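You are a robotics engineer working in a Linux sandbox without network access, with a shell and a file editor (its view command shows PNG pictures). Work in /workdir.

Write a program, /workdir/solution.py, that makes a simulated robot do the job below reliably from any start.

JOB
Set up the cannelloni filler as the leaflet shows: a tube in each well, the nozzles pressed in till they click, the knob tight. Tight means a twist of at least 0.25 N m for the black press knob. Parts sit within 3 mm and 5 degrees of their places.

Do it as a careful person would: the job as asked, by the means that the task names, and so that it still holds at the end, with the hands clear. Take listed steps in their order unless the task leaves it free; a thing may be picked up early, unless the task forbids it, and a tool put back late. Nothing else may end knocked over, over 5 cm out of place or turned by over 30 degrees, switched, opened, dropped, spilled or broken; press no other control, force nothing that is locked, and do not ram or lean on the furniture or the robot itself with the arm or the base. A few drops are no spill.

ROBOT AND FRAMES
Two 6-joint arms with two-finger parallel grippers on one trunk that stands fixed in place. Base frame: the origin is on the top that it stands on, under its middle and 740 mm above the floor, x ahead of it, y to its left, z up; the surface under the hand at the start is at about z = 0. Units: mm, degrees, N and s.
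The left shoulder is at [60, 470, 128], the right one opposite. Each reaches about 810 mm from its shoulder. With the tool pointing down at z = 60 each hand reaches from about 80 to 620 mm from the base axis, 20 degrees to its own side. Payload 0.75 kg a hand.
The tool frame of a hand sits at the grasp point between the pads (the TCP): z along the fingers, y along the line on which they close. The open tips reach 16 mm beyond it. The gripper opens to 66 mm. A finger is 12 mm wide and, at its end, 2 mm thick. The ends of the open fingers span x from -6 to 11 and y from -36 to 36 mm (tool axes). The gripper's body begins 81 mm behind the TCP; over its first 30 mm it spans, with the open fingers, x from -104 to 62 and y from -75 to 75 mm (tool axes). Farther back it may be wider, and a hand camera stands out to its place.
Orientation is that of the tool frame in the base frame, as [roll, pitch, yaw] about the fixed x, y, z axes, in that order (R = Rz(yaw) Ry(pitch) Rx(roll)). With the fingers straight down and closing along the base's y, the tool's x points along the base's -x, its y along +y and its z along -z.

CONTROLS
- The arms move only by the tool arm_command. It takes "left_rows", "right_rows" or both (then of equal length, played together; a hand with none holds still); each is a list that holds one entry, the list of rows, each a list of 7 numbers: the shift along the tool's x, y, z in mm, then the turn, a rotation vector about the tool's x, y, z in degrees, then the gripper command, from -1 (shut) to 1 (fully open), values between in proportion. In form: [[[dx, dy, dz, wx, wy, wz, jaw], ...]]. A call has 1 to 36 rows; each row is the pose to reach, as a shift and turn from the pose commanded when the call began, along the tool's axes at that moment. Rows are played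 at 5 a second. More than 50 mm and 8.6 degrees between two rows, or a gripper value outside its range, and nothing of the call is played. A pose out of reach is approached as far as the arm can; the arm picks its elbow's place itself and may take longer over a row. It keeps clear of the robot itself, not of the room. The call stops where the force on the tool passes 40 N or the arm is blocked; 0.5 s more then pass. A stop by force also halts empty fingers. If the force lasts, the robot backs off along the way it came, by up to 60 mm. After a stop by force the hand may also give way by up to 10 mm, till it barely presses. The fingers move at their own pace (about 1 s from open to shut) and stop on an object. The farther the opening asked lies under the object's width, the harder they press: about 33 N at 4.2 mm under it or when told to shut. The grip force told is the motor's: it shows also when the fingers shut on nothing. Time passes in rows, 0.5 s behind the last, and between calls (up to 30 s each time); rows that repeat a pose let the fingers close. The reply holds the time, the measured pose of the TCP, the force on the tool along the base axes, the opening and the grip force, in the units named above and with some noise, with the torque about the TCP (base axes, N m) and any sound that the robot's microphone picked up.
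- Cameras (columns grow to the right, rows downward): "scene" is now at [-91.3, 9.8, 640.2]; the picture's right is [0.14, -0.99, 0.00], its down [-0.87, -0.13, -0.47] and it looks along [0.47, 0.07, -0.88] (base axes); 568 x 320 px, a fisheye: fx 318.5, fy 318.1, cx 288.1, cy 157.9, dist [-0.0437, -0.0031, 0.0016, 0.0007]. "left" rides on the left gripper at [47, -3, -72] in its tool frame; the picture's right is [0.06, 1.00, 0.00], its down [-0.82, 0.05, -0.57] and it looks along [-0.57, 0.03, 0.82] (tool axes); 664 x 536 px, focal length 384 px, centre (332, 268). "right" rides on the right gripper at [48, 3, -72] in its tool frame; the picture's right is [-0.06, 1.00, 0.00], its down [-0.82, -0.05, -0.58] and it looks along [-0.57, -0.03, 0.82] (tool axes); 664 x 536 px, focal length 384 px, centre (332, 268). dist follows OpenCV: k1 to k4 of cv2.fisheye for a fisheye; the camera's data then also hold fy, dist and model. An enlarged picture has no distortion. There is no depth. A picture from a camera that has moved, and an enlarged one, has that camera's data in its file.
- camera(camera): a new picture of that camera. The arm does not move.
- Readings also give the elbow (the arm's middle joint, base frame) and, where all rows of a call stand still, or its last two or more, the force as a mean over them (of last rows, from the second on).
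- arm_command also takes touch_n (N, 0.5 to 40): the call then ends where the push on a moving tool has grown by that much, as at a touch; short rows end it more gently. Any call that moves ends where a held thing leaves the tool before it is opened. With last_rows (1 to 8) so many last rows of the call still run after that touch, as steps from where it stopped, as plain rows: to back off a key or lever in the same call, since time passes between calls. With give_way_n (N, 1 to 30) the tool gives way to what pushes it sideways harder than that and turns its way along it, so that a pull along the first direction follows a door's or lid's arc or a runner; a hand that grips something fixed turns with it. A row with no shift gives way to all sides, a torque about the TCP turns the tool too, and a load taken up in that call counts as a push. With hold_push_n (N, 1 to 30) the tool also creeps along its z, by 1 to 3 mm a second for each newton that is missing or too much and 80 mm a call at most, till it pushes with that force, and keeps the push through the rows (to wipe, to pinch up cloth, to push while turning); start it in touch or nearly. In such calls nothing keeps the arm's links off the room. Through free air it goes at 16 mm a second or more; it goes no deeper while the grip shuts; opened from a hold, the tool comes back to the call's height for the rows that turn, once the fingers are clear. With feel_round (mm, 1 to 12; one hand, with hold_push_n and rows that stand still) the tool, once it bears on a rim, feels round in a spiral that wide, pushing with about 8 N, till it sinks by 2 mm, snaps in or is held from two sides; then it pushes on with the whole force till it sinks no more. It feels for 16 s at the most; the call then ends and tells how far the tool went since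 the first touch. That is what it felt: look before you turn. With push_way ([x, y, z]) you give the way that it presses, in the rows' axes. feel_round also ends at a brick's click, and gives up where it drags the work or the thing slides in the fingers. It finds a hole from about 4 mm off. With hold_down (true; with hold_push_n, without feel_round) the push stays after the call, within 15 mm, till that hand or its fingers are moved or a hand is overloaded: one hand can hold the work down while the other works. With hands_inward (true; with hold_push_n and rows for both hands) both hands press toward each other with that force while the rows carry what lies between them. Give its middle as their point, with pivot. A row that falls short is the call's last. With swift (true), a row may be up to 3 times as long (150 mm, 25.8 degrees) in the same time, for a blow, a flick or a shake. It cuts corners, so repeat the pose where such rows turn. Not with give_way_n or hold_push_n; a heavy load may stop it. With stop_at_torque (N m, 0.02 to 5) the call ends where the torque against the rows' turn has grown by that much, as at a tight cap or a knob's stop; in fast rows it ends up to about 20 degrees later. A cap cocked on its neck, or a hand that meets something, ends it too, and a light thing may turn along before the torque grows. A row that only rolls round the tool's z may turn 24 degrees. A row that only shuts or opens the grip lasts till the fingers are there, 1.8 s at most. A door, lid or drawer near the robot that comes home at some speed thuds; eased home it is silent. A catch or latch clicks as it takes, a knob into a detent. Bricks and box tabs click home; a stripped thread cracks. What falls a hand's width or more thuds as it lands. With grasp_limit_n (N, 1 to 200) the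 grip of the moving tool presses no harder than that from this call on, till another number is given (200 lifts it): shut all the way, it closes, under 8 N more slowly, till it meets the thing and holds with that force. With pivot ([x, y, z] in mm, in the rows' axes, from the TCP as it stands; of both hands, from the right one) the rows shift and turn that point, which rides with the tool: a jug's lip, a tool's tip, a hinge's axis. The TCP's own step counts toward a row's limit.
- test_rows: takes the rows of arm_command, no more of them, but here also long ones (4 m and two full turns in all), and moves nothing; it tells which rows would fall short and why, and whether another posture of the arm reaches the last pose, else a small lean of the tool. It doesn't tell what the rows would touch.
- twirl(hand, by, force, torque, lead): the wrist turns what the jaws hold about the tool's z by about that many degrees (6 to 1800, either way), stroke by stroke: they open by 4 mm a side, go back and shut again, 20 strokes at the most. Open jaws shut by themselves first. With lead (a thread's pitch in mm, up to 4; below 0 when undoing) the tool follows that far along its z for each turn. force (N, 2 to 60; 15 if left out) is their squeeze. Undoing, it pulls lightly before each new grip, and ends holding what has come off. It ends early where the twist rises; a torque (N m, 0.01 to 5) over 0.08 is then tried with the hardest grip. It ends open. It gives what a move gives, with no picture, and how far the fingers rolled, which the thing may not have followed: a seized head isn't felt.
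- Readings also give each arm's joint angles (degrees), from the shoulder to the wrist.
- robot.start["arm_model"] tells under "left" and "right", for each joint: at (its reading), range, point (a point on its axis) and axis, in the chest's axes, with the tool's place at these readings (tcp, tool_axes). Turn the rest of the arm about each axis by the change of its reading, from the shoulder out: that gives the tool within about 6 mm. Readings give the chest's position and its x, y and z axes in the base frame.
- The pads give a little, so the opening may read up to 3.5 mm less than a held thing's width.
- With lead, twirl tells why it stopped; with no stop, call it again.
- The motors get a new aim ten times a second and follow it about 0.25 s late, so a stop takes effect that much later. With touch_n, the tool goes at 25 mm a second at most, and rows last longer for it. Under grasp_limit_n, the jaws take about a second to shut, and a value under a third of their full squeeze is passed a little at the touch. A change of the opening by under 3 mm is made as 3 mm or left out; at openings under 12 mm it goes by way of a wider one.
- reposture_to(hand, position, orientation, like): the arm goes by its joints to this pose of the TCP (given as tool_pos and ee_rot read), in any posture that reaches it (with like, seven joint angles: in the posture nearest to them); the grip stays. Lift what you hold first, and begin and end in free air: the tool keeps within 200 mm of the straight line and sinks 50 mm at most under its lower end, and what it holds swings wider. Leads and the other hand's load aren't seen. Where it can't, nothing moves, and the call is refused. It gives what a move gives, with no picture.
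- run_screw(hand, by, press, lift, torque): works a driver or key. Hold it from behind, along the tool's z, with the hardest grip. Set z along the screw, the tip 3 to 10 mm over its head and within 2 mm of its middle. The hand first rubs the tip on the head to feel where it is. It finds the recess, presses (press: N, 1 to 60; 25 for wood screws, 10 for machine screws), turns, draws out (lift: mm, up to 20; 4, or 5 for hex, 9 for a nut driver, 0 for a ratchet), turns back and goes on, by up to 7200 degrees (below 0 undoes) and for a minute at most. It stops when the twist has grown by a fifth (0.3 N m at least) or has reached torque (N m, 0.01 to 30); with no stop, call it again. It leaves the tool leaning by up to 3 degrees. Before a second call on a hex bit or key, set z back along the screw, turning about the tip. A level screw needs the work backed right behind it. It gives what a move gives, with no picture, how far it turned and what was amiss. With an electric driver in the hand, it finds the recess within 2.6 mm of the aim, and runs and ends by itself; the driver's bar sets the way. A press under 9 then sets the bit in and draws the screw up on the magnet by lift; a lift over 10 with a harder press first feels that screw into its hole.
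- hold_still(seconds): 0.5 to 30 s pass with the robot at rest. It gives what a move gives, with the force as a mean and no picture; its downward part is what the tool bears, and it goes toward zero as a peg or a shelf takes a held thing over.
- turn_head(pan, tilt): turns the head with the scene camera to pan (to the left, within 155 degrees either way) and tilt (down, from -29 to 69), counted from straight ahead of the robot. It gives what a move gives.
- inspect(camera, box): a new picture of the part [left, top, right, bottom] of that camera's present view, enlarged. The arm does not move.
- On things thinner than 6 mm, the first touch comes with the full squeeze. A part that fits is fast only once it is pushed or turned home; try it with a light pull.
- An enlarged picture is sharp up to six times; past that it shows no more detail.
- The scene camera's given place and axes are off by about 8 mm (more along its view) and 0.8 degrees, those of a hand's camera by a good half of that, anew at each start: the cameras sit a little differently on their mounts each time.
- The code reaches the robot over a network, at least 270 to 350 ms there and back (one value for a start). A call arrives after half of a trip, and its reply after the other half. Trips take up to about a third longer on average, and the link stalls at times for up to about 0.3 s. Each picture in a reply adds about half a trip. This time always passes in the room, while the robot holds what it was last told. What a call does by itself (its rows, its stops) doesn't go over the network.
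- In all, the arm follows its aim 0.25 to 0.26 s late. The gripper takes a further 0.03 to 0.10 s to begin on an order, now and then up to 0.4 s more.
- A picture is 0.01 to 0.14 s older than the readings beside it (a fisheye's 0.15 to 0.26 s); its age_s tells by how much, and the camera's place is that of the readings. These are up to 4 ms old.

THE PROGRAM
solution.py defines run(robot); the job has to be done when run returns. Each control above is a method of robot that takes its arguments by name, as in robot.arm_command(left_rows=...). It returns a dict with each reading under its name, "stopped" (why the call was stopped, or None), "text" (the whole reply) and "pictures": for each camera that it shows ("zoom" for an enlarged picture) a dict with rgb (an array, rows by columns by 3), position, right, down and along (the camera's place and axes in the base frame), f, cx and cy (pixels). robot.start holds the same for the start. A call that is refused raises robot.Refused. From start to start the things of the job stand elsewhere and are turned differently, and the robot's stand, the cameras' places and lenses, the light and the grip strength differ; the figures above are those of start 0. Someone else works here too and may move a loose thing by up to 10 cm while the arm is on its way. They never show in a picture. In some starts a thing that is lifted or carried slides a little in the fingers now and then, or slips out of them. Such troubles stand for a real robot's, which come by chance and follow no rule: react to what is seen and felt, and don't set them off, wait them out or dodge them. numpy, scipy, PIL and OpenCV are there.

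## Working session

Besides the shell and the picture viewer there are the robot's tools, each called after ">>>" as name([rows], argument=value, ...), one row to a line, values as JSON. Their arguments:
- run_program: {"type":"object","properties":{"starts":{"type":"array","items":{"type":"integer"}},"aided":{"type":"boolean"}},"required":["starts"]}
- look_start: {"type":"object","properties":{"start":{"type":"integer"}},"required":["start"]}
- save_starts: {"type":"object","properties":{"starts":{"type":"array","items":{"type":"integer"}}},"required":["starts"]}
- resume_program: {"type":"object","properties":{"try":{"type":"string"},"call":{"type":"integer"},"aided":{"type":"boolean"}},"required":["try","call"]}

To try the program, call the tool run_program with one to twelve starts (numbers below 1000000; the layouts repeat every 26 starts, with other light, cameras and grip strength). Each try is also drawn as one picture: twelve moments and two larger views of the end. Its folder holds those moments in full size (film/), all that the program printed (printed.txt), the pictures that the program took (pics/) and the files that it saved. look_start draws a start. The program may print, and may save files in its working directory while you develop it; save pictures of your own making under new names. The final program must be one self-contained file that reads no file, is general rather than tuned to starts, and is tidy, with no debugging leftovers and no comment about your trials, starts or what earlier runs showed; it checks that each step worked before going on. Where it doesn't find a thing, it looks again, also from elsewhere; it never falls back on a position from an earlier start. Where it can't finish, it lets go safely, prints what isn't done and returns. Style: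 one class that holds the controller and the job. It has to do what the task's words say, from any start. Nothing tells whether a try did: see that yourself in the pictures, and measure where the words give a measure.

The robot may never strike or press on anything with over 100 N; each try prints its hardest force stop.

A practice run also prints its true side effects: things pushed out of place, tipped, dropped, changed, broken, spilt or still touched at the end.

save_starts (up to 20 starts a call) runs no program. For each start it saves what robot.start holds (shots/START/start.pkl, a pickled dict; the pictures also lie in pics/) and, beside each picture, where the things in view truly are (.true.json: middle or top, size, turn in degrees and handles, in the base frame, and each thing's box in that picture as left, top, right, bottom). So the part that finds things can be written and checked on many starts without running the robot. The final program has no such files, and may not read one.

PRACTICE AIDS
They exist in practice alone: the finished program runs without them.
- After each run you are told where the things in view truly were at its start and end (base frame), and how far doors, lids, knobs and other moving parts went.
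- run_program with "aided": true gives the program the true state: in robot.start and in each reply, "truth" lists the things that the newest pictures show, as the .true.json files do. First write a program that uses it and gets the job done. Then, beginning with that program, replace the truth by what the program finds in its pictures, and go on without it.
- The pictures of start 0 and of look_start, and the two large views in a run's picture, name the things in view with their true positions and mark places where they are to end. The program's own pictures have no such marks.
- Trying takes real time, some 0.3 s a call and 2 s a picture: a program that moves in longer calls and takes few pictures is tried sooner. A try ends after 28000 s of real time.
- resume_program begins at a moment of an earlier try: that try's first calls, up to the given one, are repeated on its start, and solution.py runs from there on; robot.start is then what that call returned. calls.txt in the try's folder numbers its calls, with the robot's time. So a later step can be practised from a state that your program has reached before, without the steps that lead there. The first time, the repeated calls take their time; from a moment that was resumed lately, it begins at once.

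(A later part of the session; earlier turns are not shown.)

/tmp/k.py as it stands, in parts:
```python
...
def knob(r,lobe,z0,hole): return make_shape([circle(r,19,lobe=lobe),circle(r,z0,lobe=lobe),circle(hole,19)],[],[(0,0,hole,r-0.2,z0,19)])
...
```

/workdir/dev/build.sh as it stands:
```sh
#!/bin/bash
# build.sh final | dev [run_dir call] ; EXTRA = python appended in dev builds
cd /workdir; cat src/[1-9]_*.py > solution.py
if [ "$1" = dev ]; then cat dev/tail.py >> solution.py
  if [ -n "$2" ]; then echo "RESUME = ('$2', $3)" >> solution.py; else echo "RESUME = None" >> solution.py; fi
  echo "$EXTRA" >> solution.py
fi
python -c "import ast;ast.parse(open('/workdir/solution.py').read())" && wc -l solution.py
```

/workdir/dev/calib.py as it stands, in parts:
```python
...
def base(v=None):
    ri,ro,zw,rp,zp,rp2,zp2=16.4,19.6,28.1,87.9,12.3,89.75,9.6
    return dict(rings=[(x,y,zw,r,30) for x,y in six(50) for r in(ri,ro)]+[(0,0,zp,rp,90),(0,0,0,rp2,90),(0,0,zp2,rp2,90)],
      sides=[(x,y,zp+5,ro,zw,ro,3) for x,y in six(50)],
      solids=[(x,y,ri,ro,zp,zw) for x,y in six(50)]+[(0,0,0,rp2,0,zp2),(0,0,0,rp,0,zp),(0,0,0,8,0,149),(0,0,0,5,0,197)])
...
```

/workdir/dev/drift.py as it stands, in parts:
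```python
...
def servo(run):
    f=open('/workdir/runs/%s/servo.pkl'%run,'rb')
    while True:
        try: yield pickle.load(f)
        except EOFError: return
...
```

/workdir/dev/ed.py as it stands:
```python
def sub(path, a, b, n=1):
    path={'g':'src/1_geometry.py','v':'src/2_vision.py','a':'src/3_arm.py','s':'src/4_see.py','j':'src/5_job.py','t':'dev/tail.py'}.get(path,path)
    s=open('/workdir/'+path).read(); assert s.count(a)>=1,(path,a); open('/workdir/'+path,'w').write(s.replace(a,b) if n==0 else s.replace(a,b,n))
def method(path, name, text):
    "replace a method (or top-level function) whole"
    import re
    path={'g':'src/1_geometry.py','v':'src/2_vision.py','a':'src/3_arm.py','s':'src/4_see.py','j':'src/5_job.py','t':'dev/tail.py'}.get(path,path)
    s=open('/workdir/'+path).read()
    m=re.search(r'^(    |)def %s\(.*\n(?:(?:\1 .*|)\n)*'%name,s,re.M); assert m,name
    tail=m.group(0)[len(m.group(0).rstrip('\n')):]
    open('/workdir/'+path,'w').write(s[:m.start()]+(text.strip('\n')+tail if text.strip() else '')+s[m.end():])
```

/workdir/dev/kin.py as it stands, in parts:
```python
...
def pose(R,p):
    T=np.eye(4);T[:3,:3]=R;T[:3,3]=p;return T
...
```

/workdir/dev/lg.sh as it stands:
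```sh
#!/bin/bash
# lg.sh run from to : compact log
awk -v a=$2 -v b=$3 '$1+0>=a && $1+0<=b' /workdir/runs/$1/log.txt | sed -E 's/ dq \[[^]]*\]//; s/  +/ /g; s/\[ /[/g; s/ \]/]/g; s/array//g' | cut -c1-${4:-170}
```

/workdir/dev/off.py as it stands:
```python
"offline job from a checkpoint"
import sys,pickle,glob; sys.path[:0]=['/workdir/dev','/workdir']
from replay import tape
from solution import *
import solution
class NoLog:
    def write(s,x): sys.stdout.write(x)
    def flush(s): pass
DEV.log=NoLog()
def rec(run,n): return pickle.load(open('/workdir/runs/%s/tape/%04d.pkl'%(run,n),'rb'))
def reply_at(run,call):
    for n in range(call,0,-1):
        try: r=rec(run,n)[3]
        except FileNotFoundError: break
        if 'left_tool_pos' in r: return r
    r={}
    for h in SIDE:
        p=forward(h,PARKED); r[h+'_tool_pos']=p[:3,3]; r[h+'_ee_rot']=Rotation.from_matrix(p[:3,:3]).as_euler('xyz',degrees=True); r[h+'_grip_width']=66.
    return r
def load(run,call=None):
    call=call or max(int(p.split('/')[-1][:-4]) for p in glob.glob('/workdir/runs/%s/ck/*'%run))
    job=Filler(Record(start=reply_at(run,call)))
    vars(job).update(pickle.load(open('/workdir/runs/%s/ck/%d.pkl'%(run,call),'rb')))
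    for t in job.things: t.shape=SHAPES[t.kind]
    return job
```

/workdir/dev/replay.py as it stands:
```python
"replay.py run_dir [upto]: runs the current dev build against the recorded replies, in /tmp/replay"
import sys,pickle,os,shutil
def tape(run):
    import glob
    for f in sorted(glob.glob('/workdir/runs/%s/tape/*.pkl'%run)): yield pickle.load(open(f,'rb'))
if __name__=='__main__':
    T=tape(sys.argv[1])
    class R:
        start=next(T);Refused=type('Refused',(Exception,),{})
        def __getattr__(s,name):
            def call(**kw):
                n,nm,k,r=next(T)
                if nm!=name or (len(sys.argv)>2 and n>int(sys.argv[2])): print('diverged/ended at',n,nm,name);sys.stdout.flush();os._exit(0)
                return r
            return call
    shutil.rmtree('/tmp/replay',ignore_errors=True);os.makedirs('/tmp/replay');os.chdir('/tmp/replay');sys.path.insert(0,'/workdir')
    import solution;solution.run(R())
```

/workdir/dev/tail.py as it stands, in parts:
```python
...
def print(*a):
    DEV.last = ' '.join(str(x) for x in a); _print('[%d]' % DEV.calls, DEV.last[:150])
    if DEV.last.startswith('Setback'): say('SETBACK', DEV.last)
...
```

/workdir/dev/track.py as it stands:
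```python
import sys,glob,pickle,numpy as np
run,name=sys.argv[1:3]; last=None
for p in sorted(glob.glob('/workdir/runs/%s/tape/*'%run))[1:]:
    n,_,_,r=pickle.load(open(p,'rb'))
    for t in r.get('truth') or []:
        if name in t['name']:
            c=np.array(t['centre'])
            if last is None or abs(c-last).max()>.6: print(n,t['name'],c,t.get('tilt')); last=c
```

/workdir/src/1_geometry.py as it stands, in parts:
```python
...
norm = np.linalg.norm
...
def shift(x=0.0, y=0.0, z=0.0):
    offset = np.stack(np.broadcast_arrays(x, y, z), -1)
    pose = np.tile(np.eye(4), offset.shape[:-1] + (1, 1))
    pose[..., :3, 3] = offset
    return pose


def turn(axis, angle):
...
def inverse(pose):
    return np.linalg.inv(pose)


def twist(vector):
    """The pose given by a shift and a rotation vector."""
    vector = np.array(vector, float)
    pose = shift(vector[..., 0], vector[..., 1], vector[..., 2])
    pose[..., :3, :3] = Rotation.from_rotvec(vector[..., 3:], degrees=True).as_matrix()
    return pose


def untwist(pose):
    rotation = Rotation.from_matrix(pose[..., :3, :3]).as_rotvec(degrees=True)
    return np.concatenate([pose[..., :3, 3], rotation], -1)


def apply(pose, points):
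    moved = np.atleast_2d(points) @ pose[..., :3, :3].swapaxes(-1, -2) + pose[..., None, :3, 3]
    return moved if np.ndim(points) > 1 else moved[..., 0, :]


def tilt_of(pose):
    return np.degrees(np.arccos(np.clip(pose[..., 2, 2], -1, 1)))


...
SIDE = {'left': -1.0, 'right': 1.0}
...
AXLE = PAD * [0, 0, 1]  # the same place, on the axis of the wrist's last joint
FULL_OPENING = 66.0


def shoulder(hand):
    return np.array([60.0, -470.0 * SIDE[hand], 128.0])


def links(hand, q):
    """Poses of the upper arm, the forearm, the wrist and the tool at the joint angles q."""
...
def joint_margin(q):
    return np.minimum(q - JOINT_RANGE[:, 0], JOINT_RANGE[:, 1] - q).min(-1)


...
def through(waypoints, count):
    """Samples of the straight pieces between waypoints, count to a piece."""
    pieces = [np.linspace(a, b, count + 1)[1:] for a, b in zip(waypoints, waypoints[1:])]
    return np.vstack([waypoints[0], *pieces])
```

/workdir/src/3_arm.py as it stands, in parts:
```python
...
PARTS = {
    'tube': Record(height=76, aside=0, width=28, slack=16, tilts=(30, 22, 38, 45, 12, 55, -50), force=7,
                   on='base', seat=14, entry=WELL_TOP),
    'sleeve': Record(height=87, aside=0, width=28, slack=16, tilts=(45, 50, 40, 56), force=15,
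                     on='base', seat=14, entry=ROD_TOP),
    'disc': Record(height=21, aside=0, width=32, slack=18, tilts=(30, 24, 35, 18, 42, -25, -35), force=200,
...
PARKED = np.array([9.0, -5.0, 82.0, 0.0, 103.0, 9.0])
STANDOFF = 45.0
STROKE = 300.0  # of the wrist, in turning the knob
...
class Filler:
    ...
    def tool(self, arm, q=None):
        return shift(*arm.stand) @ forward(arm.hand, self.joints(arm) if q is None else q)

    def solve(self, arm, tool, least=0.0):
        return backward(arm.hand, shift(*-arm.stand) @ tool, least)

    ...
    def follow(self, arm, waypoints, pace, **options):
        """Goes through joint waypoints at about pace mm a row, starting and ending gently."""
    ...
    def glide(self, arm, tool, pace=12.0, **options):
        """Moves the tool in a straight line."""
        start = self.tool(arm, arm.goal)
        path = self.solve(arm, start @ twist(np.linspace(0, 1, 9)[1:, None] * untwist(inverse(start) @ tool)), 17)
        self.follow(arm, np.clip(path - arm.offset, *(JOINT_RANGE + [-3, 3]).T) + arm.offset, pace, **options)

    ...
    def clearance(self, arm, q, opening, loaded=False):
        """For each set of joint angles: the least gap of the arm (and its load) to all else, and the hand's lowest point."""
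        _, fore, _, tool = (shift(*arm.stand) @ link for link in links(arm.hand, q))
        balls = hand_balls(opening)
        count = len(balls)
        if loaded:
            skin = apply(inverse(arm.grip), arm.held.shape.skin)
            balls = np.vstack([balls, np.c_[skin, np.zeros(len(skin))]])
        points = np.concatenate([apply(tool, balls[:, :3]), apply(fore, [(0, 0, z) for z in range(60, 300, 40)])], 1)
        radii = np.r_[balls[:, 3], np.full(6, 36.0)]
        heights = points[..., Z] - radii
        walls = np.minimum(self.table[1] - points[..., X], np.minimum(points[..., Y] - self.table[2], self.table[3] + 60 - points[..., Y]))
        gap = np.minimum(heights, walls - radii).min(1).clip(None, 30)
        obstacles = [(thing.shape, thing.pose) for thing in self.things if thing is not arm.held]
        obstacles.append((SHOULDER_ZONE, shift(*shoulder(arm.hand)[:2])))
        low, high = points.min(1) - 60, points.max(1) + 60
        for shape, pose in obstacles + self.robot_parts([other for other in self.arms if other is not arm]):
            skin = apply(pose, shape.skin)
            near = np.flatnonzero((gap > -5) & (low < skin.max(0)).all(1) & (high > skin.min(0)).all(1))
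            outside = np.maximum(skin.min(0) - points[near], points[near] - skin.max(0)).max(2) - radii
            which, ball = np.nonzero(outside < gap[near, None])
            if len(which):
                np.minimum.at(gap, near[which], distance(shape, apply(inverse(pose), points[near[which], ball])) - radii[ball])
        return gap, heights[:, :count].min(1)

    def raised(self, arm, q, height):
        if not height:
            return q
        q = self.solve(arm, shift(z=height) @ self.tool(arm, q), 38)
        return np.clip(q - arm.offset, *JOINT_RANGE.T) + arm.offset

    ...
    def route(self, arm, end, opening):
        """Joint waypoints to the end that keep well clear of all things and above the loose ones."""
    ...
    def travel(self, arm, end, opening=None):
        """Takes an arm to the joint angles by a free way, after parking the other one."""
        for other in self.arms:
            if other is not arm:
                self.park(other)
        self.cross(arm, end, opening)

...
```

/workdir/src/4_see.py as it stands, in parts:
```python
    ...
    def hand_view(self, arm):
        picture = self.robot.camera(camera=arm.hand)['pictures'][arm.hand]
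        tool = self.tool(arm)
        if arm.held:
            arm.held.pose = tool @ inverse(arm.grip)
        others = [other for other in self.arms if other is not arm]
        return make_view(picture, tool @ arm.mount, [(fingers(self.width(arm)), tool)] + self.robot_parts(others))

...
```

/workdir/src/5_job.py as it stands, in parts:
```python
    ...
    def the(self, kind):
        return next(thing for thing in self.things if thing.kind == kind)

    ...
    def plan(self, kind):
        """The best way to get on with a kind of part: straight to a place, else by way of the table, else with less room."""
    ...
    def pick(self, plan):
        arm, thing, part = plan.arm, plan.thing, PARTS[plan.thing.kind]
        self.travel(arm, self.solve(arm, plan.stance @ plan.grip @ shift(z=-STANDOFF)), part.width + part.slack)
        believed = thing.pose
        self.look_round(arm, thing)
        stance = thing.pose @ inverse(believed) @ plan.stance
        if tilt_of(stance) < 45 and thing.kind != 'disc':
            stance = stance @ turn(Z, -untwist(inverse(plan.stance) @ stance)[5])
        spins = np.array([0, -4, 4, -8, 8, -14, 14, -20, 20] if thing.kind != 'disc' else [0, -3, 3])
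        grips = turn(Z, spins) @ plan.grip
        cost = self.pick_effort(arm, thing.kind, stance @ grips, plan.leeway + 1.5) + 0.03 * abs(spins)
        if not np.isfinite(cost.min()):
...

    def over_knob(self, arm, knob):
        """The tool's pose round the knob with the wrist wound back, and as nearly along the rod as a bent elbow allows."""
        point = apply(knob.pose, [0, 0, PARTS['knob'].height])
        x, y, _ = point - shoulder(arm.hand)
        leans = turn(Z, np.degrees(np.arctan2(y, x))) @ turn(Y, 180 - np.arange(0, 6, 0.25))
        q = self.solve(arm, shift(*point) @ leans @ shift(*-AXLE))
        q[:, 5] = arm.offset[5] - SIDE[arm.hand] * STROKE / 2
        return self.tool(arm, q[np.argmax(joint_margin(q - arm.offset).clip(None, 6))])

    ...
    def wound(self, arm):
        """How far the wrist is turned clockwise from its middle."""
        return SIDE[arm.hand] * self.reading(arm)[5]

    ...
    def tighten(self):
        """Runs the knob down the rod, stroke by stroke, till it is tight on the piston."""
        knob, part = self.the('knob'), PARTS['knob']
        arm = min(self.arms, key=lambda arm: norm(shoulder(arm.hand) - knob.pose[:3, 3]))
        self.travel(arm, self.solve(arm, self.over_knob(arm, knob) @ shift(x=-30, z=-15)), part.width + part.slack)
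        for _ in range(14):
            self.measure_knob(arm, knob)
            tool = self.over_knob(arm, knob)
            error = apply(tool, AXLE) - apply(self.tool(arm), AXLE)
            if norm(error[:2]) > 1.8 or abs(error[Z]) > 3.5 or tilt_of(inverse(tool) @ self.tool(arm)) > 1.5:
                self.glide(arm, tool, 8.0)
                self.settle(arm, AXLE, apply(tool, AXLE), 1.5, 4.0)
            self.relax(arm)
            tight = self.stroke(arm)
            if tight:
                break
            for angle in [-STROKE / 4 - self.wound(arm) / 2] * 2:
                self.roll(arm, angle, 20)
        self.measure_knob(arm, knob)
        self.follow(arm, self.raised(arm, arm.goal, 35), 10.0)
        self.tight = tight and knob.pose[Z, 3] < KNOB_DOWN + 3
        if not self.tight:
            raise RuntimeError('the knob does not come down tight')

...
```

```bash
cd /workdir && cat > dev/wall2.py <<'E'
import sys,os; sys.path.insert(0,'/workdir/dev')
from off import *
import builtins
for d in sorted(glob.glob('/workdir/runs/0[23]*')):
    run=os.path.basename(d)
    if int(run[:3])<26 or not glob.glob(d+'/ck/*') or not os.path.exists(d+'/servo.pkl'): continue
    try: job=load(run)
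    except Exception as e: continue
    b=job.base.pose[:2,3]; b0=np.round((b-[325,10])/50)*50+[325,10]
    f=open(d+'/servo.pkl','rb'); Q=[]
    try:
        while 1:
            s=pickle.load(f)
            if s['hand']=='right': Q.append(s['read'])
    except EOFError: pass
    if not Q: continue
    up=links('right',np.array(Q))[0]; y=apply(up,[15,0,295.])[:,1]-35
    builtins.print(run,b0,'table rel',job.table-b0[[0,0,1,1]],'least elbow gap at rest %.0f'%(y.min()-(b0[1]-650)))
E
python dev/wall2.py
```

```text
026_start52 [325.  10.] table rel [-385.  395. -640.  640.] least elbow gap at rest 97
026_start53 [325. -90.] table rel [-385.  405. -630.  640.] least elbow gap at rest 185
026_start54 [325.  10.] table rel [-385.  415. -630.  640.] least elbow gap at rest 114
026_start55 [325. -90.] table rel [-385.  405. -640.  630.] least elbow gap at rest 109
026_start56 [325.  10.] table rel [-385.  405. -640.  640.] least elbow gap at rest 133
026_start57 [325. -90.] table rel [-385.  405. -630.  640.] least elbow gap at rest 173
026_start58 [325. -90.] table rel [-385.  405. -640.  640.] least elbow gap at rest 171
026_start59 [325. -90.] table rel [-385.  405. -610.  640.] least elbow gap at rest 168
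026_start60 [325.  10.] table rel [-385.  405. -640.  640.] least elbow gap at rest 118
026_start62 [325. -90.] table rel [-385.  405. -630.  630.] least elbow gap at rest 186
026_start63 [325. -90.] table rel [-385.  405. -630.  640.] least elbow gap at rest 115
026_start64 [275. -90.] table rel [-335.  405. -640.  640.] least elbow gap at rest 145
031_start78 [325.  10.] table rel [-385.  395. -630.  630.] least elbow gap at rest 95
031_start79 [325. -90.] table rel [-385.  405. -640.  640.] least elbow gap at rest 189
031_start80 [325.  10.] table rel [-385.  415. -630.  640.] least elbow gap at rest 114
031_start81 [325. -90.] table rel [-385.  405. -640.  640.] least elbow gap at rest 178
031_start82 [325.  10.] table rel [-385.  405. -640.  640.] least elbow gap at rest 50
031_start83 [325. -90.] table rel [-385.  405. -630.  640.] least elbow gap at rest 171
031_start84 [325. -90.] table rel [-385.  405. -640.  630.] least elbow gap at rest 176
031_start85 [325. -90.] table rel [-385.  405. -610.  640.] least elbow gap at rest 167
031_start86 [325.  10.] table rel [-385.  405. -640.  640.] least elbow gap at rest 125
031_start87 [275. -40.] table rel [-335.  405. -640.  640.] least elbow gap at rest 150
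031_start88 [325. -90.] table rel [-385.  415. -630.  640.] least elbow gap at rest 187
031_start90 [275. -90.] table rel [-335.  405. -570.  640.] least elbow gap at rest 147
032_start82 [325.  10.] table rel [-385.  405. -640.  640.] least elbow gap at rest 126
033_start82 [325.  10.] table rel [-385.  405. -640.  640.] least elbow gap at rest 126
034_start104 [325.  10.] table rel [-385.  395. -640.  630.] least elbow gap at rest 96
034_start105 [325. -90.] table rel [-385.  405. -640.  630.] least elbow gap at rest 173
034_start106 [325.  10.] table rel [-385.  415. -640.  640.] least elbow gap at rest 112
034_start107 [325. -90.] table rel [-385.  405. -620.  640.] least elbow gap at rest 175
034_start108 [325.  10.] table rel [-385.  395. -640.  630.] least elbow gap at rest 133
034_start109 [325. -90.] table rel [-385.  415. -630.  640.] least elbow gap at rest 173
034_start110 [325. -90.] table rel [-385.  405. -640.  630.] least elbow gap at rest 177
034_start82 [325.  10.] table rel [-385.  405. -640.  640.] least elbow gap at rest 95
037_start16 [325.  10.] table rel [-385.  405. -640.  630.] least elbow gap at rest -10
037_start21 [325. -90.] table rel [-385.  405. -640.  640.] least elbow gap at rest 154
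037_start23 [325.  10.] table rel [-385.  405. -640.  640.] least elbow gap at rest 2
037_start24 [275.  60.] table rel [-335.  405. -640.  630.] least elbow gap at rest -5
037_start25 [325.  10.] table rel [-385.  405. -640.  640.] least elbow gap at rest 118
```

```bash
cd /workdir && python - <<'E'
import sys; sys.path.insert(0,'dev')
from ed import *
sub('g',"FULL_OPENING = 66.0\n","ELBOW = np.array([15.0, 0.0, 295.0])  # the middle of the elbow's back, in the upper arm's frame\nLINK_RADIUS = 36.0\nFULL_OPENING = 66.0\n")
sub('a',"        _, fore, _, tool = (shift(*arm.stand)","        upper, fore, _, tool = (shift(*arm.stand)")
sub('a',"np.full(6, 36.0)]","np.full(6, LINK_RADIUS)]")
sub('a',"        gap = np.minimum(heights, walls - radii).min(1).clip(None, 30)\n",
"        elbow_room = apply(upper, ELBOW)[:, Y] - LINK_RADIUS - self.table[2]\n        gap = np.c_[heights, walls - radii, elbow_room].min(1).clip(None, 30)\n")
E
bash dev/build.sh dev; python - <<'E'
import pickle
s=pickle.load(open('/workdir/runs/037_start24/tape/0000.pkl','rb'))
for h in ('left','right'):
    m=s['arm_model'][h]; print([j['range'] for j in m['joints']] if 'joints' in m else m)
E
grep -E "PLAN|EARLY" runs/037_start24/log.txt | cut -c1-200; ls runs/037_start24/ck
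```

```text
1965 solution.py
{'at': [41.23, 9.22, 0.0, 80.36, 0.0, 91.41, 40.93], 'range': [[-175.0, 175.0], [-104.0, 70.0], [0.0, 0.0], [2.0, 178.0], [-175.0, 175.0], [-105.0, 126.0], [-175.0, 175.0]], 'point': [[60.0, 470.0, -48.0], [60.0, 470.0, 0.0], [60.0, 470.0, 0.0], [140.3, 399.6, 286.6], [290.7, 267.8, 288.1], [365.9, 201.8, 288.9], [364.6, 203.0, 184.1]], 'axis': [[0.0, 0.0, -1.0], [0.6591, 0.752, 0.0], [0.0, 0.0, 0.0], [0.6591, 0.752, 0.0], [-0.752, 0.6591, -0.0074], [0.6591, 0.752, -0.0001], [0.013, -0.0113, 0.9999]], 'slides': [False, False, False, False, False, False, False], 'tcp': [363.4, 204.1, 89.1], 'tool_axes': [[-0.9999, 0.0045, 0.0123], [0.0046, 0.9999, 0.0112], [-0.0122, 0.0113, -0.9999]]}
{'at': [53.57, 24.24, 0.0, 58.26, 0.0, 98.37, 53.22], 'range': [[-175.0, 175.0], [-104.0, 70.0], [0.0, 0.0], [2.0, 178.0], [-175.0, 175.0], [-105.0, 126.0], [-175.0, 175.0]], 'point': [[60.0, -470.0, -48.0], [60.0, -470.0, 0.0], [60.0, -470.0, 0.0], [165.4, -327.2, 249.1], [283.1, -167.7, 275.2], [342.0, -87.9, 288.3], [341.1, -89.2, 183.5]], 'axis': [[0.0, 0.0, 1.0], [-0.8046, 0.5938, 0.0], [0.0, 0.0, 0.0], [-0.8046, 0.5938, 0.0], [0.5887, 0.7977, 0.1304], [-0.8046, 0.5938, 0.0], [-0.009, -0.0122, -0.9999]], 'slides': [False, False, False, False, False, False, False], 'tcp': [340.3, -90.3, 88.5], 'tool_axes': [[-1.0, -0.0052, 0.0083], [-0.0053, 0.9999, -0.0122], [-0.0082, -0.0122, -0.9999]]}
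 37 PLAN tube 0.9s ('left', array([421.7, 177.5,  -0. ]), 'tilt 30', 'cost 7.3', 'slot', array([25. , 43.3, 14. ]))
 55 PLAN tube 0.7s ('left', array([251.8, 226.3,  -0. ]), 'tilt 30', 'cost 8.4', 'slot', array([50.,  0., 14.]))
 75 PLAN tube 0.6s ('left', array([146.9, 199.9,   0. ]), 'tilt 30', 'cost 9.4', 'slot', array([-50.,   0.,  14.]))
 96 PLAN tube 0.4s ('right', array([ 94.6, 121.6,  -0. ]), 'tilt 30', 'cost 8.5', 'slot', array([-25. , -43.3,  14. ]))
115 PLAN tube 0.2s ('left', array([251.3, 330.9,  -0. ]), 'tilt 22', 'cost 9.4', 'slot', array([ 25. , -43.3,  14. ]))
138 PLAN tube 0.1s ('left', array([273.3, 498.3,   0. ]), 'tilt 30', 'cost 9.5', 'slot', array([-25. ,  43.3,  14. ]))
155 PLAN sleeve 0.1s ('left', array([409.8,  39.3,  -0.1]), 'tilt 45', 'cost 7.3', 'slot', array([ 0.,  0., 14.]))
176 PLAN disc 0.2s ('left', array([370.9, 303.7,  -0.5]), 'tilt 30', 'cost 9.8', 'slot', array([  0.,   0., 110.]))
194 PLAN nozzle 0.4s ('left', array([  55.9, -264.1,    5.5]), 'tilt 33', 'cost 7.2', 'slot', array([-25. , -43.3, -20. ]))
213 PLAN nozzle 0.3s ('left', array([ 111.2, -166.7,    5.4]), 'tilt 45', 'cost 9.0', 'slot', array([-50.,   0., -20.]))
236 PLAN nozzle 0.3s ('right', array([ 368.3, -371.8,    5.4]), 'tilt 33', 'cost 9.7', 'slot', array([ 25. ,  43.3, -20. ]))
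258 PLAN nozzle 0.2s ('right', array([133.5, -74.9,   5.5]), 'tilt 52', 'cost 12.0', 'slot', array([-25. ,  43.3, -20. ]))
286 PLAN nozzle 0.6s ('right', array([  44.4, -142.7,    4.1]), 'tilt 90', 'cost 14.4', 'RELAY', array([110. ,  69.1,   5.5]))
300 PLAN nozzle 0.2s ('left', array([110.3,  71.4,   5.5]), 'tilt 52', 'cost 10.2', 'slot', array([ 25. , -43.3, -20. ]))
320 PLAN nozzle 0.3s ('right', array([  16.3, -245.9,    5.4]), 'tilt 77', 'cost 17.0', 'RELAY', array([110. , 110.9,   5.5]))
329 PLAN nozzle 0.3s ('right', array([  16.3, -245.9,    5.4]), 'tilt 77', 'cost 17.0', 'RELAY', array([110. , 110.9,   5.5]))
337 PLAN nozzle 0.3s ('right', array([  16.3, -245.9,    5.4]), 'tilt 77', 'cost 17.0', 'RELAY', array([110. , 110.9,   5.5]))
345 PLAN nozzle 0.3s ('right', array([  16.3, -245.9,    5.4]), 'tilt 77', 'cost 17.0', 'RELAY', array([110. , 110.9,   5.5]))
353 PLAN nozzle 0.3s ('right', array([  16.3, -245.9,    5.4]), 'tilt 77', 'cost 17.0', 'RELAY', array([110. , 110.9,   5.5]))
361 PLAN nozzle 0.3s ('right', array([  16.3, -245.9,    5.4]), 'tilt 77', 'cost 17.0', 'RELAY', array([110. , 110.9,   5.5]))
369 PLAN nozzle 0.3s ('right', array([  16.3, -245.9,    5.4]), 'tilt 77', 'cost 17.0', 'RELAY', array([110. , 110.9,   5.5]))
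377 PLAN nozzle 0.3s ('right', array([  16.3, -245.9,    5.4]), 'tilt 77', 'cost 17.0', 'RELAY', array([110. , 110.9,   5.5]))
385 PLAN nozzle 0.3s ('right', array([  16.3, -245.9,    5.4]), 'tilt 77', 'cost 17.0', 'RELAY', array([110. , 110.9,   5.5]))
393 PLAN nozzle 0.3s ('right', array([  16.3, -245.9,    5.4]), 'tilt 77', 'cost 17.0', 'RELAY', array([110. , 110.9,   5.5]))
0.pkl
115.pkl
138.pkl
155.pkl
176.pkl
194.pkl
213.pkl
236.pkl
258.pkl
286.pkl
300.pkl
320.pkl
329.pkl
337.pkl
345.pkl
353.pkl
361.pkl
369.pkl
37.pkl
377.pkl
385.pkl
393.pkl
55.pkl
75.pkl
96.pkl
```

```bash
cd /workdir && cat > dev/t24.py <<'E'
import sys,os; sys.path.insert(0,'/workdir/dev')
from off import *
import builtins; P=builtins.print
def show(job,p):
    if not p: P('  none'); return
    arm=p.arm; tool=p.stance@p.grip; q=job.solve(arm,tool); part=PARTS[p.thing.kind]
    P('  q',q-arm.offset,'leeway',p.leeway,'room',job.clearance(arm,q[None],part.width+part.slack)[0],'elbow',apply(links(arm.hand,q)[0],ELBOW)[1]-36-job.table[2])
    arm.goal=PARKED+arm.offset
    try: w=job.route(arm,job.solve(arm,tool@shift(z=-STANDOFF)),part.width+part.slack); path=through(np.vstack([arm.goal,w]),16); P('  route ok, least gap',job.clearance(arm,path,38)[0].min())
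    except RuntimeError as e: P('  ',e)
for run,c in (('037_start24',286),('037_start24',320),('037_start16',268),('037_start23',329)):
    job=load(run,c); P(run,c); show(job,job.plan('nozzle'))
E
python dev/t24.py
```

```text
037_start24 286
  q [  92.8    9.4  121.6    9.9   57.5 -132.9] leeway 0 room [7.] elbow 135.02635288498777
  route ok, least gap 30.0
037_start24 320
  q [ 92.5  -7.  143.6  13.4  54.2   7.5] leeway 0 room [4.6] elbow 50.731039441553776
  route ok, least gap 22.60501408656114
037_start16 268
  q [ 67.6 -16.8 155.3 -37.5  32.4  93.1] leeway 0.0 room [7.] elbow 59.4102167747767
  route ok, least gap 7.381599092567285Traceback (most recent call last):
  File "/workdir/dev/t24.py", line 12, in <module>
    job=load(run,c); P(run,c); show(job,job.plan('nozzle'))
  File "/workdir/dev/off.py", line 23, in load
    vars(job).update(pickle.load(open('/workdir/runs/%s/ck/%d.pkl'%(run,call),'rb')))
                                 ~~~~^^^^^^^^^^^^^^^^^^^^^^^^^^^^^^^^^^^^^^^^^^^^^^
FileNotFoundError: [Errno 2] No such file or directory: '/workdir/runs/037_start23/ck/329.pkl'
```

```bash
cd /workdir && python - <<'E'
import sys; sys.path.insert(0,'dev')
from ed import *
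method('j','over_knob','''
    def over_knob(self, arm, knob, rise=0.0, wound=-STROKE / 2):
        """The tool's pose round the knob or above it, with the wrist so wound, as nearly along the rod as a bent elbow allows."""
        point = apply(knob.pose, [0, 0, PARTS['knob'].height + rise])
        x, y, _ = point - shoulder(arm.hand)
        leans = turn(Z, np.degrees(np.arctan2(y, x))) @ turn(Y, 180 - np.arange(0, 6 + rise / 3, 0.25))
        q = self.solve(arm, shift(*point) @ leans @ shift(*-AXLE))
        q[:, 5] = arm.offset[5] + SIDE[arm.hand] * wound
        return self.tool(arm, q[np.argmax(joint_margin(q - arm.offset).clip(None, 6))])
''')
sub('j',"        self.follow(arm, self.raised(arm, arm.goal, 35), 10.0)\n","        self.glide(arm, self.over_knob(arm, knob, STANDOFF, self.wound(arm)), 8.0)\n")
sub('j',"""        self.travel(arm, self.solve(arm, plan.stance @ plan.grip @ shift(z=-STANDOFF)), part.width + part.slack)
""","""        self.snags.append((arm, plan.stance @ plan.grip))  # stays if the arm doesn't get there
        self.travel(arm, self.solve(arm, plan.stance @ plan.grip @ shift(z=-STANDOFF)), part.width + part.slack)
        self.snags.pop()
""")
E
bash dev/build.sh dev; cat > dev/tk.py <<'E'
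import sys,os; sys.path.insert(0,'/workdir/dev')
from off import *
import builtins; P=builtins.print
for run in ('037_start25','037_start21','031_start87','031_start90','037_start23'):
    job=load(run); knob=job.the('knob'); knob.pose[2,3]=180
    arm=min(job.arms,key=lambda arm: norm(shoulder(arm.hand)-knob.pose[:3,3]))
    for w in (-56,100):
        a=job.over_knob(arm,knob,0,w); b=job.over_knob(arm,knob,45,w)
        path=job.solve(arm,a@twist(np.linspace(0,1,9)[:,None]*untwist(inverse(a)@b)),17)
        P(run,arm.hand,'lean',180-tilt_of(np.array([a,b])),'q3',path[:,2],'q5',path[[0,-1],4],'gap',job.clearance(arm,path,56)[0], 'side',norm(apply(job.tool(arm,path),AXLE)[:,:2]-knob.pose[:2,3],axis=1).max().round(1))
    arm.goal=path[-1]; w=job.route(arm,PARKED+arm.offset,56); P('   park gap',job.clearance(arm,through(np.vstack([arm.goal,w]),16),56)[0].min())
E
python dev/tk.py; python dev/track.py 037_start16 block | head -20; grep -E "PLAN|EARLY|SETBACK" runs/037_start16/log.txt | cut -c1-200
```

```text
1967 solution.py
037_start25 left lean [0.  6.7] q3 [26.  26.3 26.4 26.6 26.6 26.6 26.5 26.4 26.2] q5 [109.8 107.7] gap [ 8.6  8.5  8.4  9.2 12.2 16.5 21.2 26.1 30. ] side 0.0
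037_start25 left lean [0.  6.7] q3 [26.  26.3 26.4 26.6 26.6 26.6 26.5 26.4 26.2] q5 [109.8 107.7] gap [ 8.6  8.5  8.4  9.1 12.1 16.3 20.9 25.8 30. ] side 0.0
   park gap 30.0
037_start21 right lean [0. 0.] q3 [66.8 65.6 64.3 63.1 61.7 60.3 58.9 57.4 55.8] q5 [ 92.8 102.3] gap [ 8.6  8.6  8.6  9.9 13.6 18.3 23.4 28.7 30. ] side 0.0
037_start21 right lean [0. 0.] q3 [66.8 65.6 64.3 63.1 61.7 60.3 58.9 57.4 55.8] q5 [ 92.8 102.3] gap [ 8.6  8.6  8.6  9.9 13.6 18.3 23.4 28.7 30. ] side 0.0
   park gap 30.0
031_start87 right lean [0. 0.] q3 [59.1 57.7 56.4 54.9 53.4 51.8 50.1 48.3 46.4] q5 [ 95.6 105.9] gap [ 8.6  8.6  8.6  9.9 13.6 18.3 23.4 28.7 30. ] side 0.0
031_start87 right lean [0. 0.] q3 [59.1 57.7 56.4 54.9 53.4 51.8 50.1 48.3 46.4] q5 [ 95.6 105.9] gap [ 8.6  8.6  8.6  9.9 13.6 18.3 23.4 28.7 30. ] side 0.0
   park gap 30.0
031_start90 right lean [0. 0.] q3 [74.2 73.1 72.  70.8 69.6 68.3 67.1 65.7 64.3] q5 [90.4 99.4] gap [ 8.6  8.6  8.6  9.9 13.6 18.3 23.4 28.7 30. ] side 0.0
031_start90 right lean [0. 0.] q3 [74.2 73.1 72.  70.8 69.6 68.3 67.1 65.7 64.3] q5 [90.4 99.4] gap [ 8.6  8.6  8.6  9.9 13.6 18.3 23.4 28.7 30. ] side 0.0
   park gap 30.0
037_start23 left lean [0.  5.8] q3 [31.3 31.1 30.7 30.3 29.9 29.3 28.7 28.1 27.3] q5 [107.2 108.2] gap [ 8.6  8.5  8.5  9.3 12.4 16.7 21.5 26.5 30. ] side 0.0
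037_start23 left lean [0.  5.8] q3 [31.3 31.1 30.7 30.3 29.9 29.3 28.7 28.1 27.3] q5 [107.2 108.2] gap [ 8.6  8.5  8.5  9.2 12.3 16.6 21.3 26.2 30. ] side 0.0
   park gap 30.0
 36 PLAN tube 0.8s ('left', array([242.6, 142.5,   0. ]), 'tilt 30', 'cost 8.3', 'slot', array([25. , 43.3, 14. ]))
 56 PLAN tube 0.6s ('left', array([292.9, 211.8,   0.8]), 'tilt 30', 'cost 8.4', 'slot', array([50.,  0., 14.]))
 73 PLAN tube 0.5s ('right', array([490.9, -28.5,  -0.1]), 'tilt 30', 'cost 6.9', 'slot', array([ 25. , -43.3,  14. ]))
 91 PLAN tube 0.4s ('right', array([303. , 150.6,   1.1]), 'tilt 30', 'cost 9.0', 'slot', array([-25. , -43.3,  14. ]))
113 PLAN tube 0.2s ('left', array([342.4, 460.2,   0. ]), 'tilt 30', 'cost 9.4', 'slot', array([-50.,   0.,  14.]))
131 PLAN tube 0.1s ('left', array([149.6, 335.5,  -0. ]), 'tilt 30', 'cost 9.4', 'slot', array([-25. ,  43.3,  14. ]))
148 PLAN sleeve 0.1s ('left', array([372.4, 158.4,  -0.8]), 'tilt 45', 'cost 7.4', 'slot', array([ 0.,  0., 14.]))
174 PLAN disc 0.1s ('left', array([528.6, 384.2,   0.2]), 'tilt 30', 'cost 9.8', 'slot', array([  0.,   0., 110.]))
192 PLAN nozzle 0.3s ('right', array([ 324.3, -192. ,    5.4]), 'tilt 39', 'cost 7.4', 'slot', array([ 25. ,  43.3, -20. ]))
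215 PLAN nozzle 0.3s ('right', array([ 377. , -315.9,    5.4]), 'tilt 39', 'cost 7.9', 'slot', array([-25. ,  43.3, -20. ]))
247 PLAN nozzle 0.3s ('right', array([ 426. , -200.6,    5.4]), 'tilt 52', 'cost 11.5', 'slot', array([ 50.,   0., -20.]))
268 PLAN nozzle 0.2s ('right', array([ 245.8, -285.6,    5.4]), 'tilt 52', 'cost 11.6', 'slot', array([ 25. , -43.3, -20. ]))
269 SETBACK Setback: the right arm was stopped: stopped in row 29 (right hand): the arm was blocked (upper arm on something outside); the commanded pose is now the measured one.
276 PLAN nozzle 0.2s ('right', array([ 245.8, -285.6,    5.4]), 'tilt 52', 'cost 13.1', 'slot', array([ 25. , -43.3, -20. ]))
307 PLAN nozzle 0.4s ('right', array([ 292.4, -315.4,    3.7]), 'tilt 90', 'cost 11.6', 'RELAY', array([125.2,  45.2,   5.5]))
316 SETBACK Setback: the right arm was stopped: stopped in row 23 (right hand): the held thing left the tool; the commanded pose is now the measured one.
324 PLAN nozzle 0.1s ('left', array([193.9, 115.3,   5.4]), 'tilt 33', 'cost 7.2', 'slot', array([-25. , -43.3, -20. ]))
345 PLAN nozzle 0.4s ('right', array([ 349.4, -108.1,    4.9]), 'tilt 63', 'cost 18.2', 'RELAY', array([125.2,  45.2,   5.5]))
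361 PLAN nozzle 0.1s ('left', array([126.1,  45.5,   5.5]), 'tilt 33', 'cost 6.8', 'slot', array([-50.,   0., -20.]))
385 PLAN barrel 0.2s ('right', array([ 243.7, -436.2,   -0.2]), 'tilt 10', 'cost 12.2', 'slot', array([0., 0., 8.]))
408 PLAN piston 0.1s ('right', array([ 479.7, -378.9,    0.1]), 'tilt 25', 'cost 9.2', 'slot', array([  0.,   0., 140.]))
426 PLAN knob 0.1s ('right', array([ 461.5, -117.4,   -2.3]), 'tilt 10', 'cost 8.2', 'slot', array([ 0.,  0., 47.]))
```

```bash
cd /workdir && cat dev/track.py; cat > dev/tr2.py <<'E'
import sys,pickle,glob,numpy as np
run,name=sys.argv[1:3]; last=None
for p in sorted(glob.glob('/workdir/runs/%s/tape/*.pkl'%run))[1:]:
    n,_,_,r=pickle.load(open(p,'rb'))
    for t in r.get('truth') or []:
        if name in t['name']:
            c=np.r_[t['centre'],t.get('turn',0)]
            if last is None or abs(c-last).max()>0.9: print(n,c); last=c
E
python dev/tr2.py 037_start16 block; bash dev/lg.sh 037_start16 345 361 190
```

```text
import sys,glob,pickle,numpy as np
run,name=sys.argv[1:3]; last=None
for p in sorted(glob.glob('/workdir/runs/%s/tape/*'%run))[1:]:
    n,_,_,r=pickle.load(open(p,'rb'))
    for t in r.get('truth') or []:
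        if name in t['name']:
            c=np.array(t['centre'])
            if last is None or abs(c-last).max()>.6: print(n,t['name'],c,t.get('tilt')); last=c
345 fit check nozzle share 1.00 n 56 [-0.2 1.5 -1.3 -0.6 -0.6 -0.]
345 fit measure_disc disc share 1.00 n 218 [0.5 0.2 -0.4 0. -0.1 -2.9]
345 ADVANCE nozzle cpu 64 wall 752
345 PLAN nozzle 0.4s ('right', ([349.4, -108.1, 4.9]), 'tilt 63', 'cost 18.2', 'RELAY', ([125.2, 45.2, 5.5]))
346 park/cross l 13 pad [381.5 413.3 287.5] err [-1.8 -1.1 -1.9] F [-1. 0.3 -4.1] w 33.5 0.1
347 travel/cross r 12 pad [332. -134.9 54.9] err [0.6 0.6 1.5] F [0.3 0.5 2.9] w 38.2 0.0
348 fit refit nozzle share 0.82 n 82 [2.7 0.8 0.4 -0.2 0.1 0.3]
349 pick/glide r 4 pad [337.8 -131.9 34.2] err [-0.2 -0.4 -1.1] F [-4.4 -3.9 0.1] w 38.2 0.0
350 pick/glide r 6 pad [341.3 -123.9 11.3] err [1.2 1.4 1.1] F [-3.1 -3.7 2.3] w 38.2 0.0
351 settle/nudge r 3 pad [341.1 -124. 10.8] err [1. 1.4 1.] F [4.4 3.8 3.8] w 38.2 0.1
352 settle/nudge r 3 pad [340.5 -125.6 11.2] err [0.3 -0.3 1.] F [4.2 6. -2.] w 38.2 0.0
353 pick/set_jaws r 3 pad [339. -125.4 11.1] err [-1.5 0.2 -0.1] F [5.5 6.5 0.5] w 22.3 32.9
354 lift/glide r 6 pad [337.4 -129.3 31.2] err [-3.1 -3.7 -5.] F [0.1 1.1 -4.7] w 22.3 32.9
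355 fit measure_grip nozzle share 0.87 n 84 [0. 0.2 0.8 -0.2 -0.2 -0.4]
356 travel/cross r 35 pad [141.3 62.6 40.4] err [0.1 1.4 3.3] F [-0.6 1.6 2.6] w 22.3 33.0
357 fit measure_grip nozzle share 0.87 n 84 [-0.1 -0.2 0.2 0.3 -0.2 0.5]
358 lay/glide r 5 pad [140.6 61. 16.8] err [-0.8 -0.2 -2.4] F [0.3 1.9 2.2] w 22.3 33.3
359 lay/nudge r 4 pad [142.3 61.5 12.9] err [0.9 0.3 1.7] F [-1.7 -4.7 1.5] w 22.3 33.0
360 let_go/set_jaws r 3 pad [142.8 61.2 12.3] err [1.4 -0. 1.1] F [-1.9 -7.2 2.1] w 33.1 0.0
361 let_go/glide r 12 pad [152.3 65.5 54.6] err [0.2 -1. 0.] F [-3.1 -13.5 -0.3] w 33.1 0.1
361 ADVANCE nozzle cpu 65 wall 779
361 PLAN nozzle 0.1s ('left', ([126.1, 45.5, 5.5]), 'tilt 33', 'cost 6.8', 'slot', ([-50., 0., -20.]))
```

```bash
cd /workdir && python - <<'E'
import sys; sys.path.insert(0,'dev')
from off import *
ims=[]
for n in range(192,362):
    r=rec('037_start16',n)
    if r[1]=='camera' and n in (194,195,196,197,198,199,200,201,202,278,279,280,281,282,283,284,309,310,311,312,313,314,315,348,355):
        im=next(iter(r[3]['pictures'].values()))['rgb'].copy(); im=(255*(im/255.)**.75).astype(np.uint8); cv2.putText(im,str(n),(8,30),0,1,(255,255,0),2); ims.append(cv2.resize(im,(400,323)))
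while len(ims)%4: ims.append(0*ims[0])
cv2.imwrite('v/b16.png',np.vstack([np.hstack(ims[i:i+4]) for i in range(0,len(ims),4)])[...,::-1])
job=load('037_start16',345); import builtins; builtins.print(job.the('block').pose[:3,3], untwist(job.the('block').pose)[3:])
E
```

```text
[ 264.8 -193.4    0.1] [ -0.1   0.3 179.9]
```

View /workdir/v/b16.png

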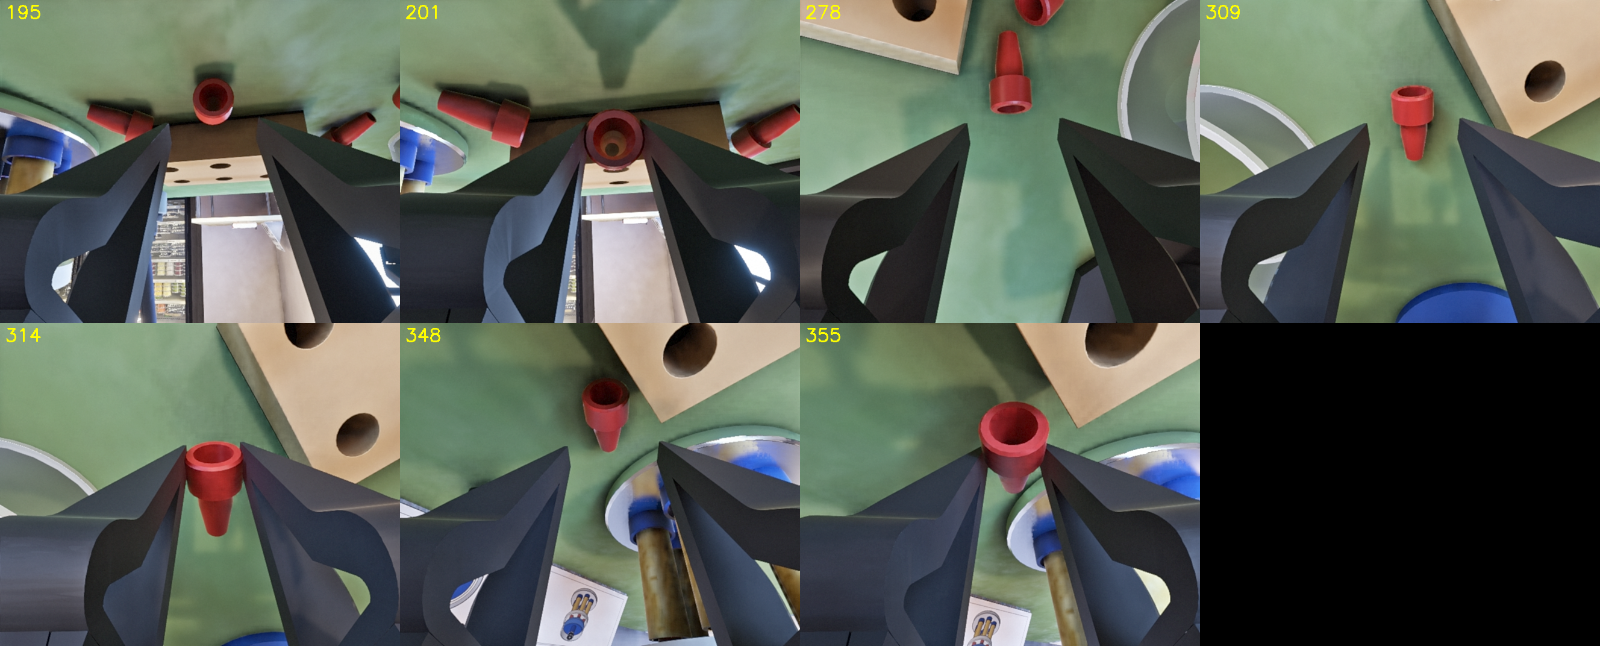

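```bash
cd /workdir && python - <<'E'
import glob,cv2,numpy as np
ps=sorted(p for p in glob.glob('runs/036_start21/pics/*.png'))
print([p.split('/')[-1][:-4] for p in ps][:70])
E
```

```text
['000_left', '000_right', '000_scene', '007_zoom', '008_zoom', '009_zoom', '012_left', '015_left', '020_left', '022_left', '025_left', '027_left', '031_right', '034_right', '037_right', '039_right', '042_right', '047_right', '050_right', '058_right', '061_right', '066_right', '070_right', '073_right', '079_right', '081_right', '088_right', '091_right', '095_left', '101_left', '105_left', '109_left', '112_left', '115_left', '122_left', '126_left', '134_left', '138_left', '141_left', '147_left', '149_left', '159_left', '162_left', '164_left', '170_left', '172_left', '178_left', '184_left', '190_left', '197_left', '203_left', '210_left', '217_zoom', '218_zoom', '219_zoom', '221_left', '228_left', '231_left', '235_left', '239_left', '243_right', '250_right', '252_right', '260_right', '264_right', '267_left', '272_left', '276_left', '282_left', '285_left']
```

```bash
cd /workdir && python - <<'E'
import glob,cv2,numpy as np
ims=[]
for n in (164,170,172,178,184,190,197,203,210,221,228,231):
    im=cv2.imread('runs/036_start21/pics/%03d_left.png'%n); im=(255*(im/255.)**.75).astype(np.uint8); cv2.putText(im,str(n),(8,30),0,1,(255,255,0),2); ims.append(cv2.resize(im,(400,323)))
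cv2.imwrite('v/b21.png',np.vstack([np.hstack(ims[i:i+4]) for i in range(0,len(ims),4)]))
import json
for n in (164,170,172,178,184,190,197,203): print(n,json.load(open('runs/036_start21/pics/%03d_left.json'%n))['position'])
E
grep -E "PLAN|EARLY" runs/037_start21/log.txt | head -9 | cut -c1-170
```

```text
164 [133.9, 80.5, 216.3]
170 [112.5, 73.5, 198.5]
172 [332.1, -30.4, 237.7]
178 [334.4, -29.6, 239.9]
184 [333.7, -30.6, 234.0]
190 [332.3, -31.4, 235.8]
197 [336.0, -33.1, 233.9]
203 [336.1, -29.8, 235.2]
 35 PLAN tube 0.8s ('right', array([174. ,  42.5,   0. ]), 'tilt 30', 'cost 6.8', 'slot', array([-25. , -43.3,  14. ]))
 55 PLAN tube 0.6s ('right', array([ 92.7, -83.9,   0. ]), 'tilt 30', 'cost 7.4', 'slot', array([ 25. , -43.3,  14. ]))
 71 PLAN tube 0.5s ('left', array([331.1, 295. ,  -0. ]), 'tilt 30', 'cost 8.4', 'slot', array([50.,  0., 14.]))
 92 PLAN tube 0.4s ('left', array([484.1, 245.4,   0. ]), 'tilt 30', 'cost 8.9', 'slot', array([-50.,   0.,  14.]))
113 PLAN tube 0.3s ('left', array([208.3, 266.1,  -0. ]), 'tilt 30', 'cost 9.4', 'slot', array([-25. ,  43.3,  14. ]))
134 PLAN tube 0.1s ('left', array([104.6,  77.9,  -0. ]), 'tilt 30', 'cost 8.9', 'slot', array([25. , 43.3, 14. ]))
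151 PLAN sleeve 0.1s ('right', array([274.2,  81.8,  -0.1]), 'tilt 45', 'cost 7.4', 'slot', array([ 0.,  0., 14.]))
173 PLAN disc 0.2s ('left', array([430.4, 115.8,   0.2]), 'tilt 30', 'cost 8.6', 'slot', array([  0.,   0., 110.]))
196 PLAN nozzle 0.4s ('right', array([ 106.4, -157.2,    5.6]), 'tilt 45', 'cost 7.7', 'slot', array([-50.,   0., -20.]))
```

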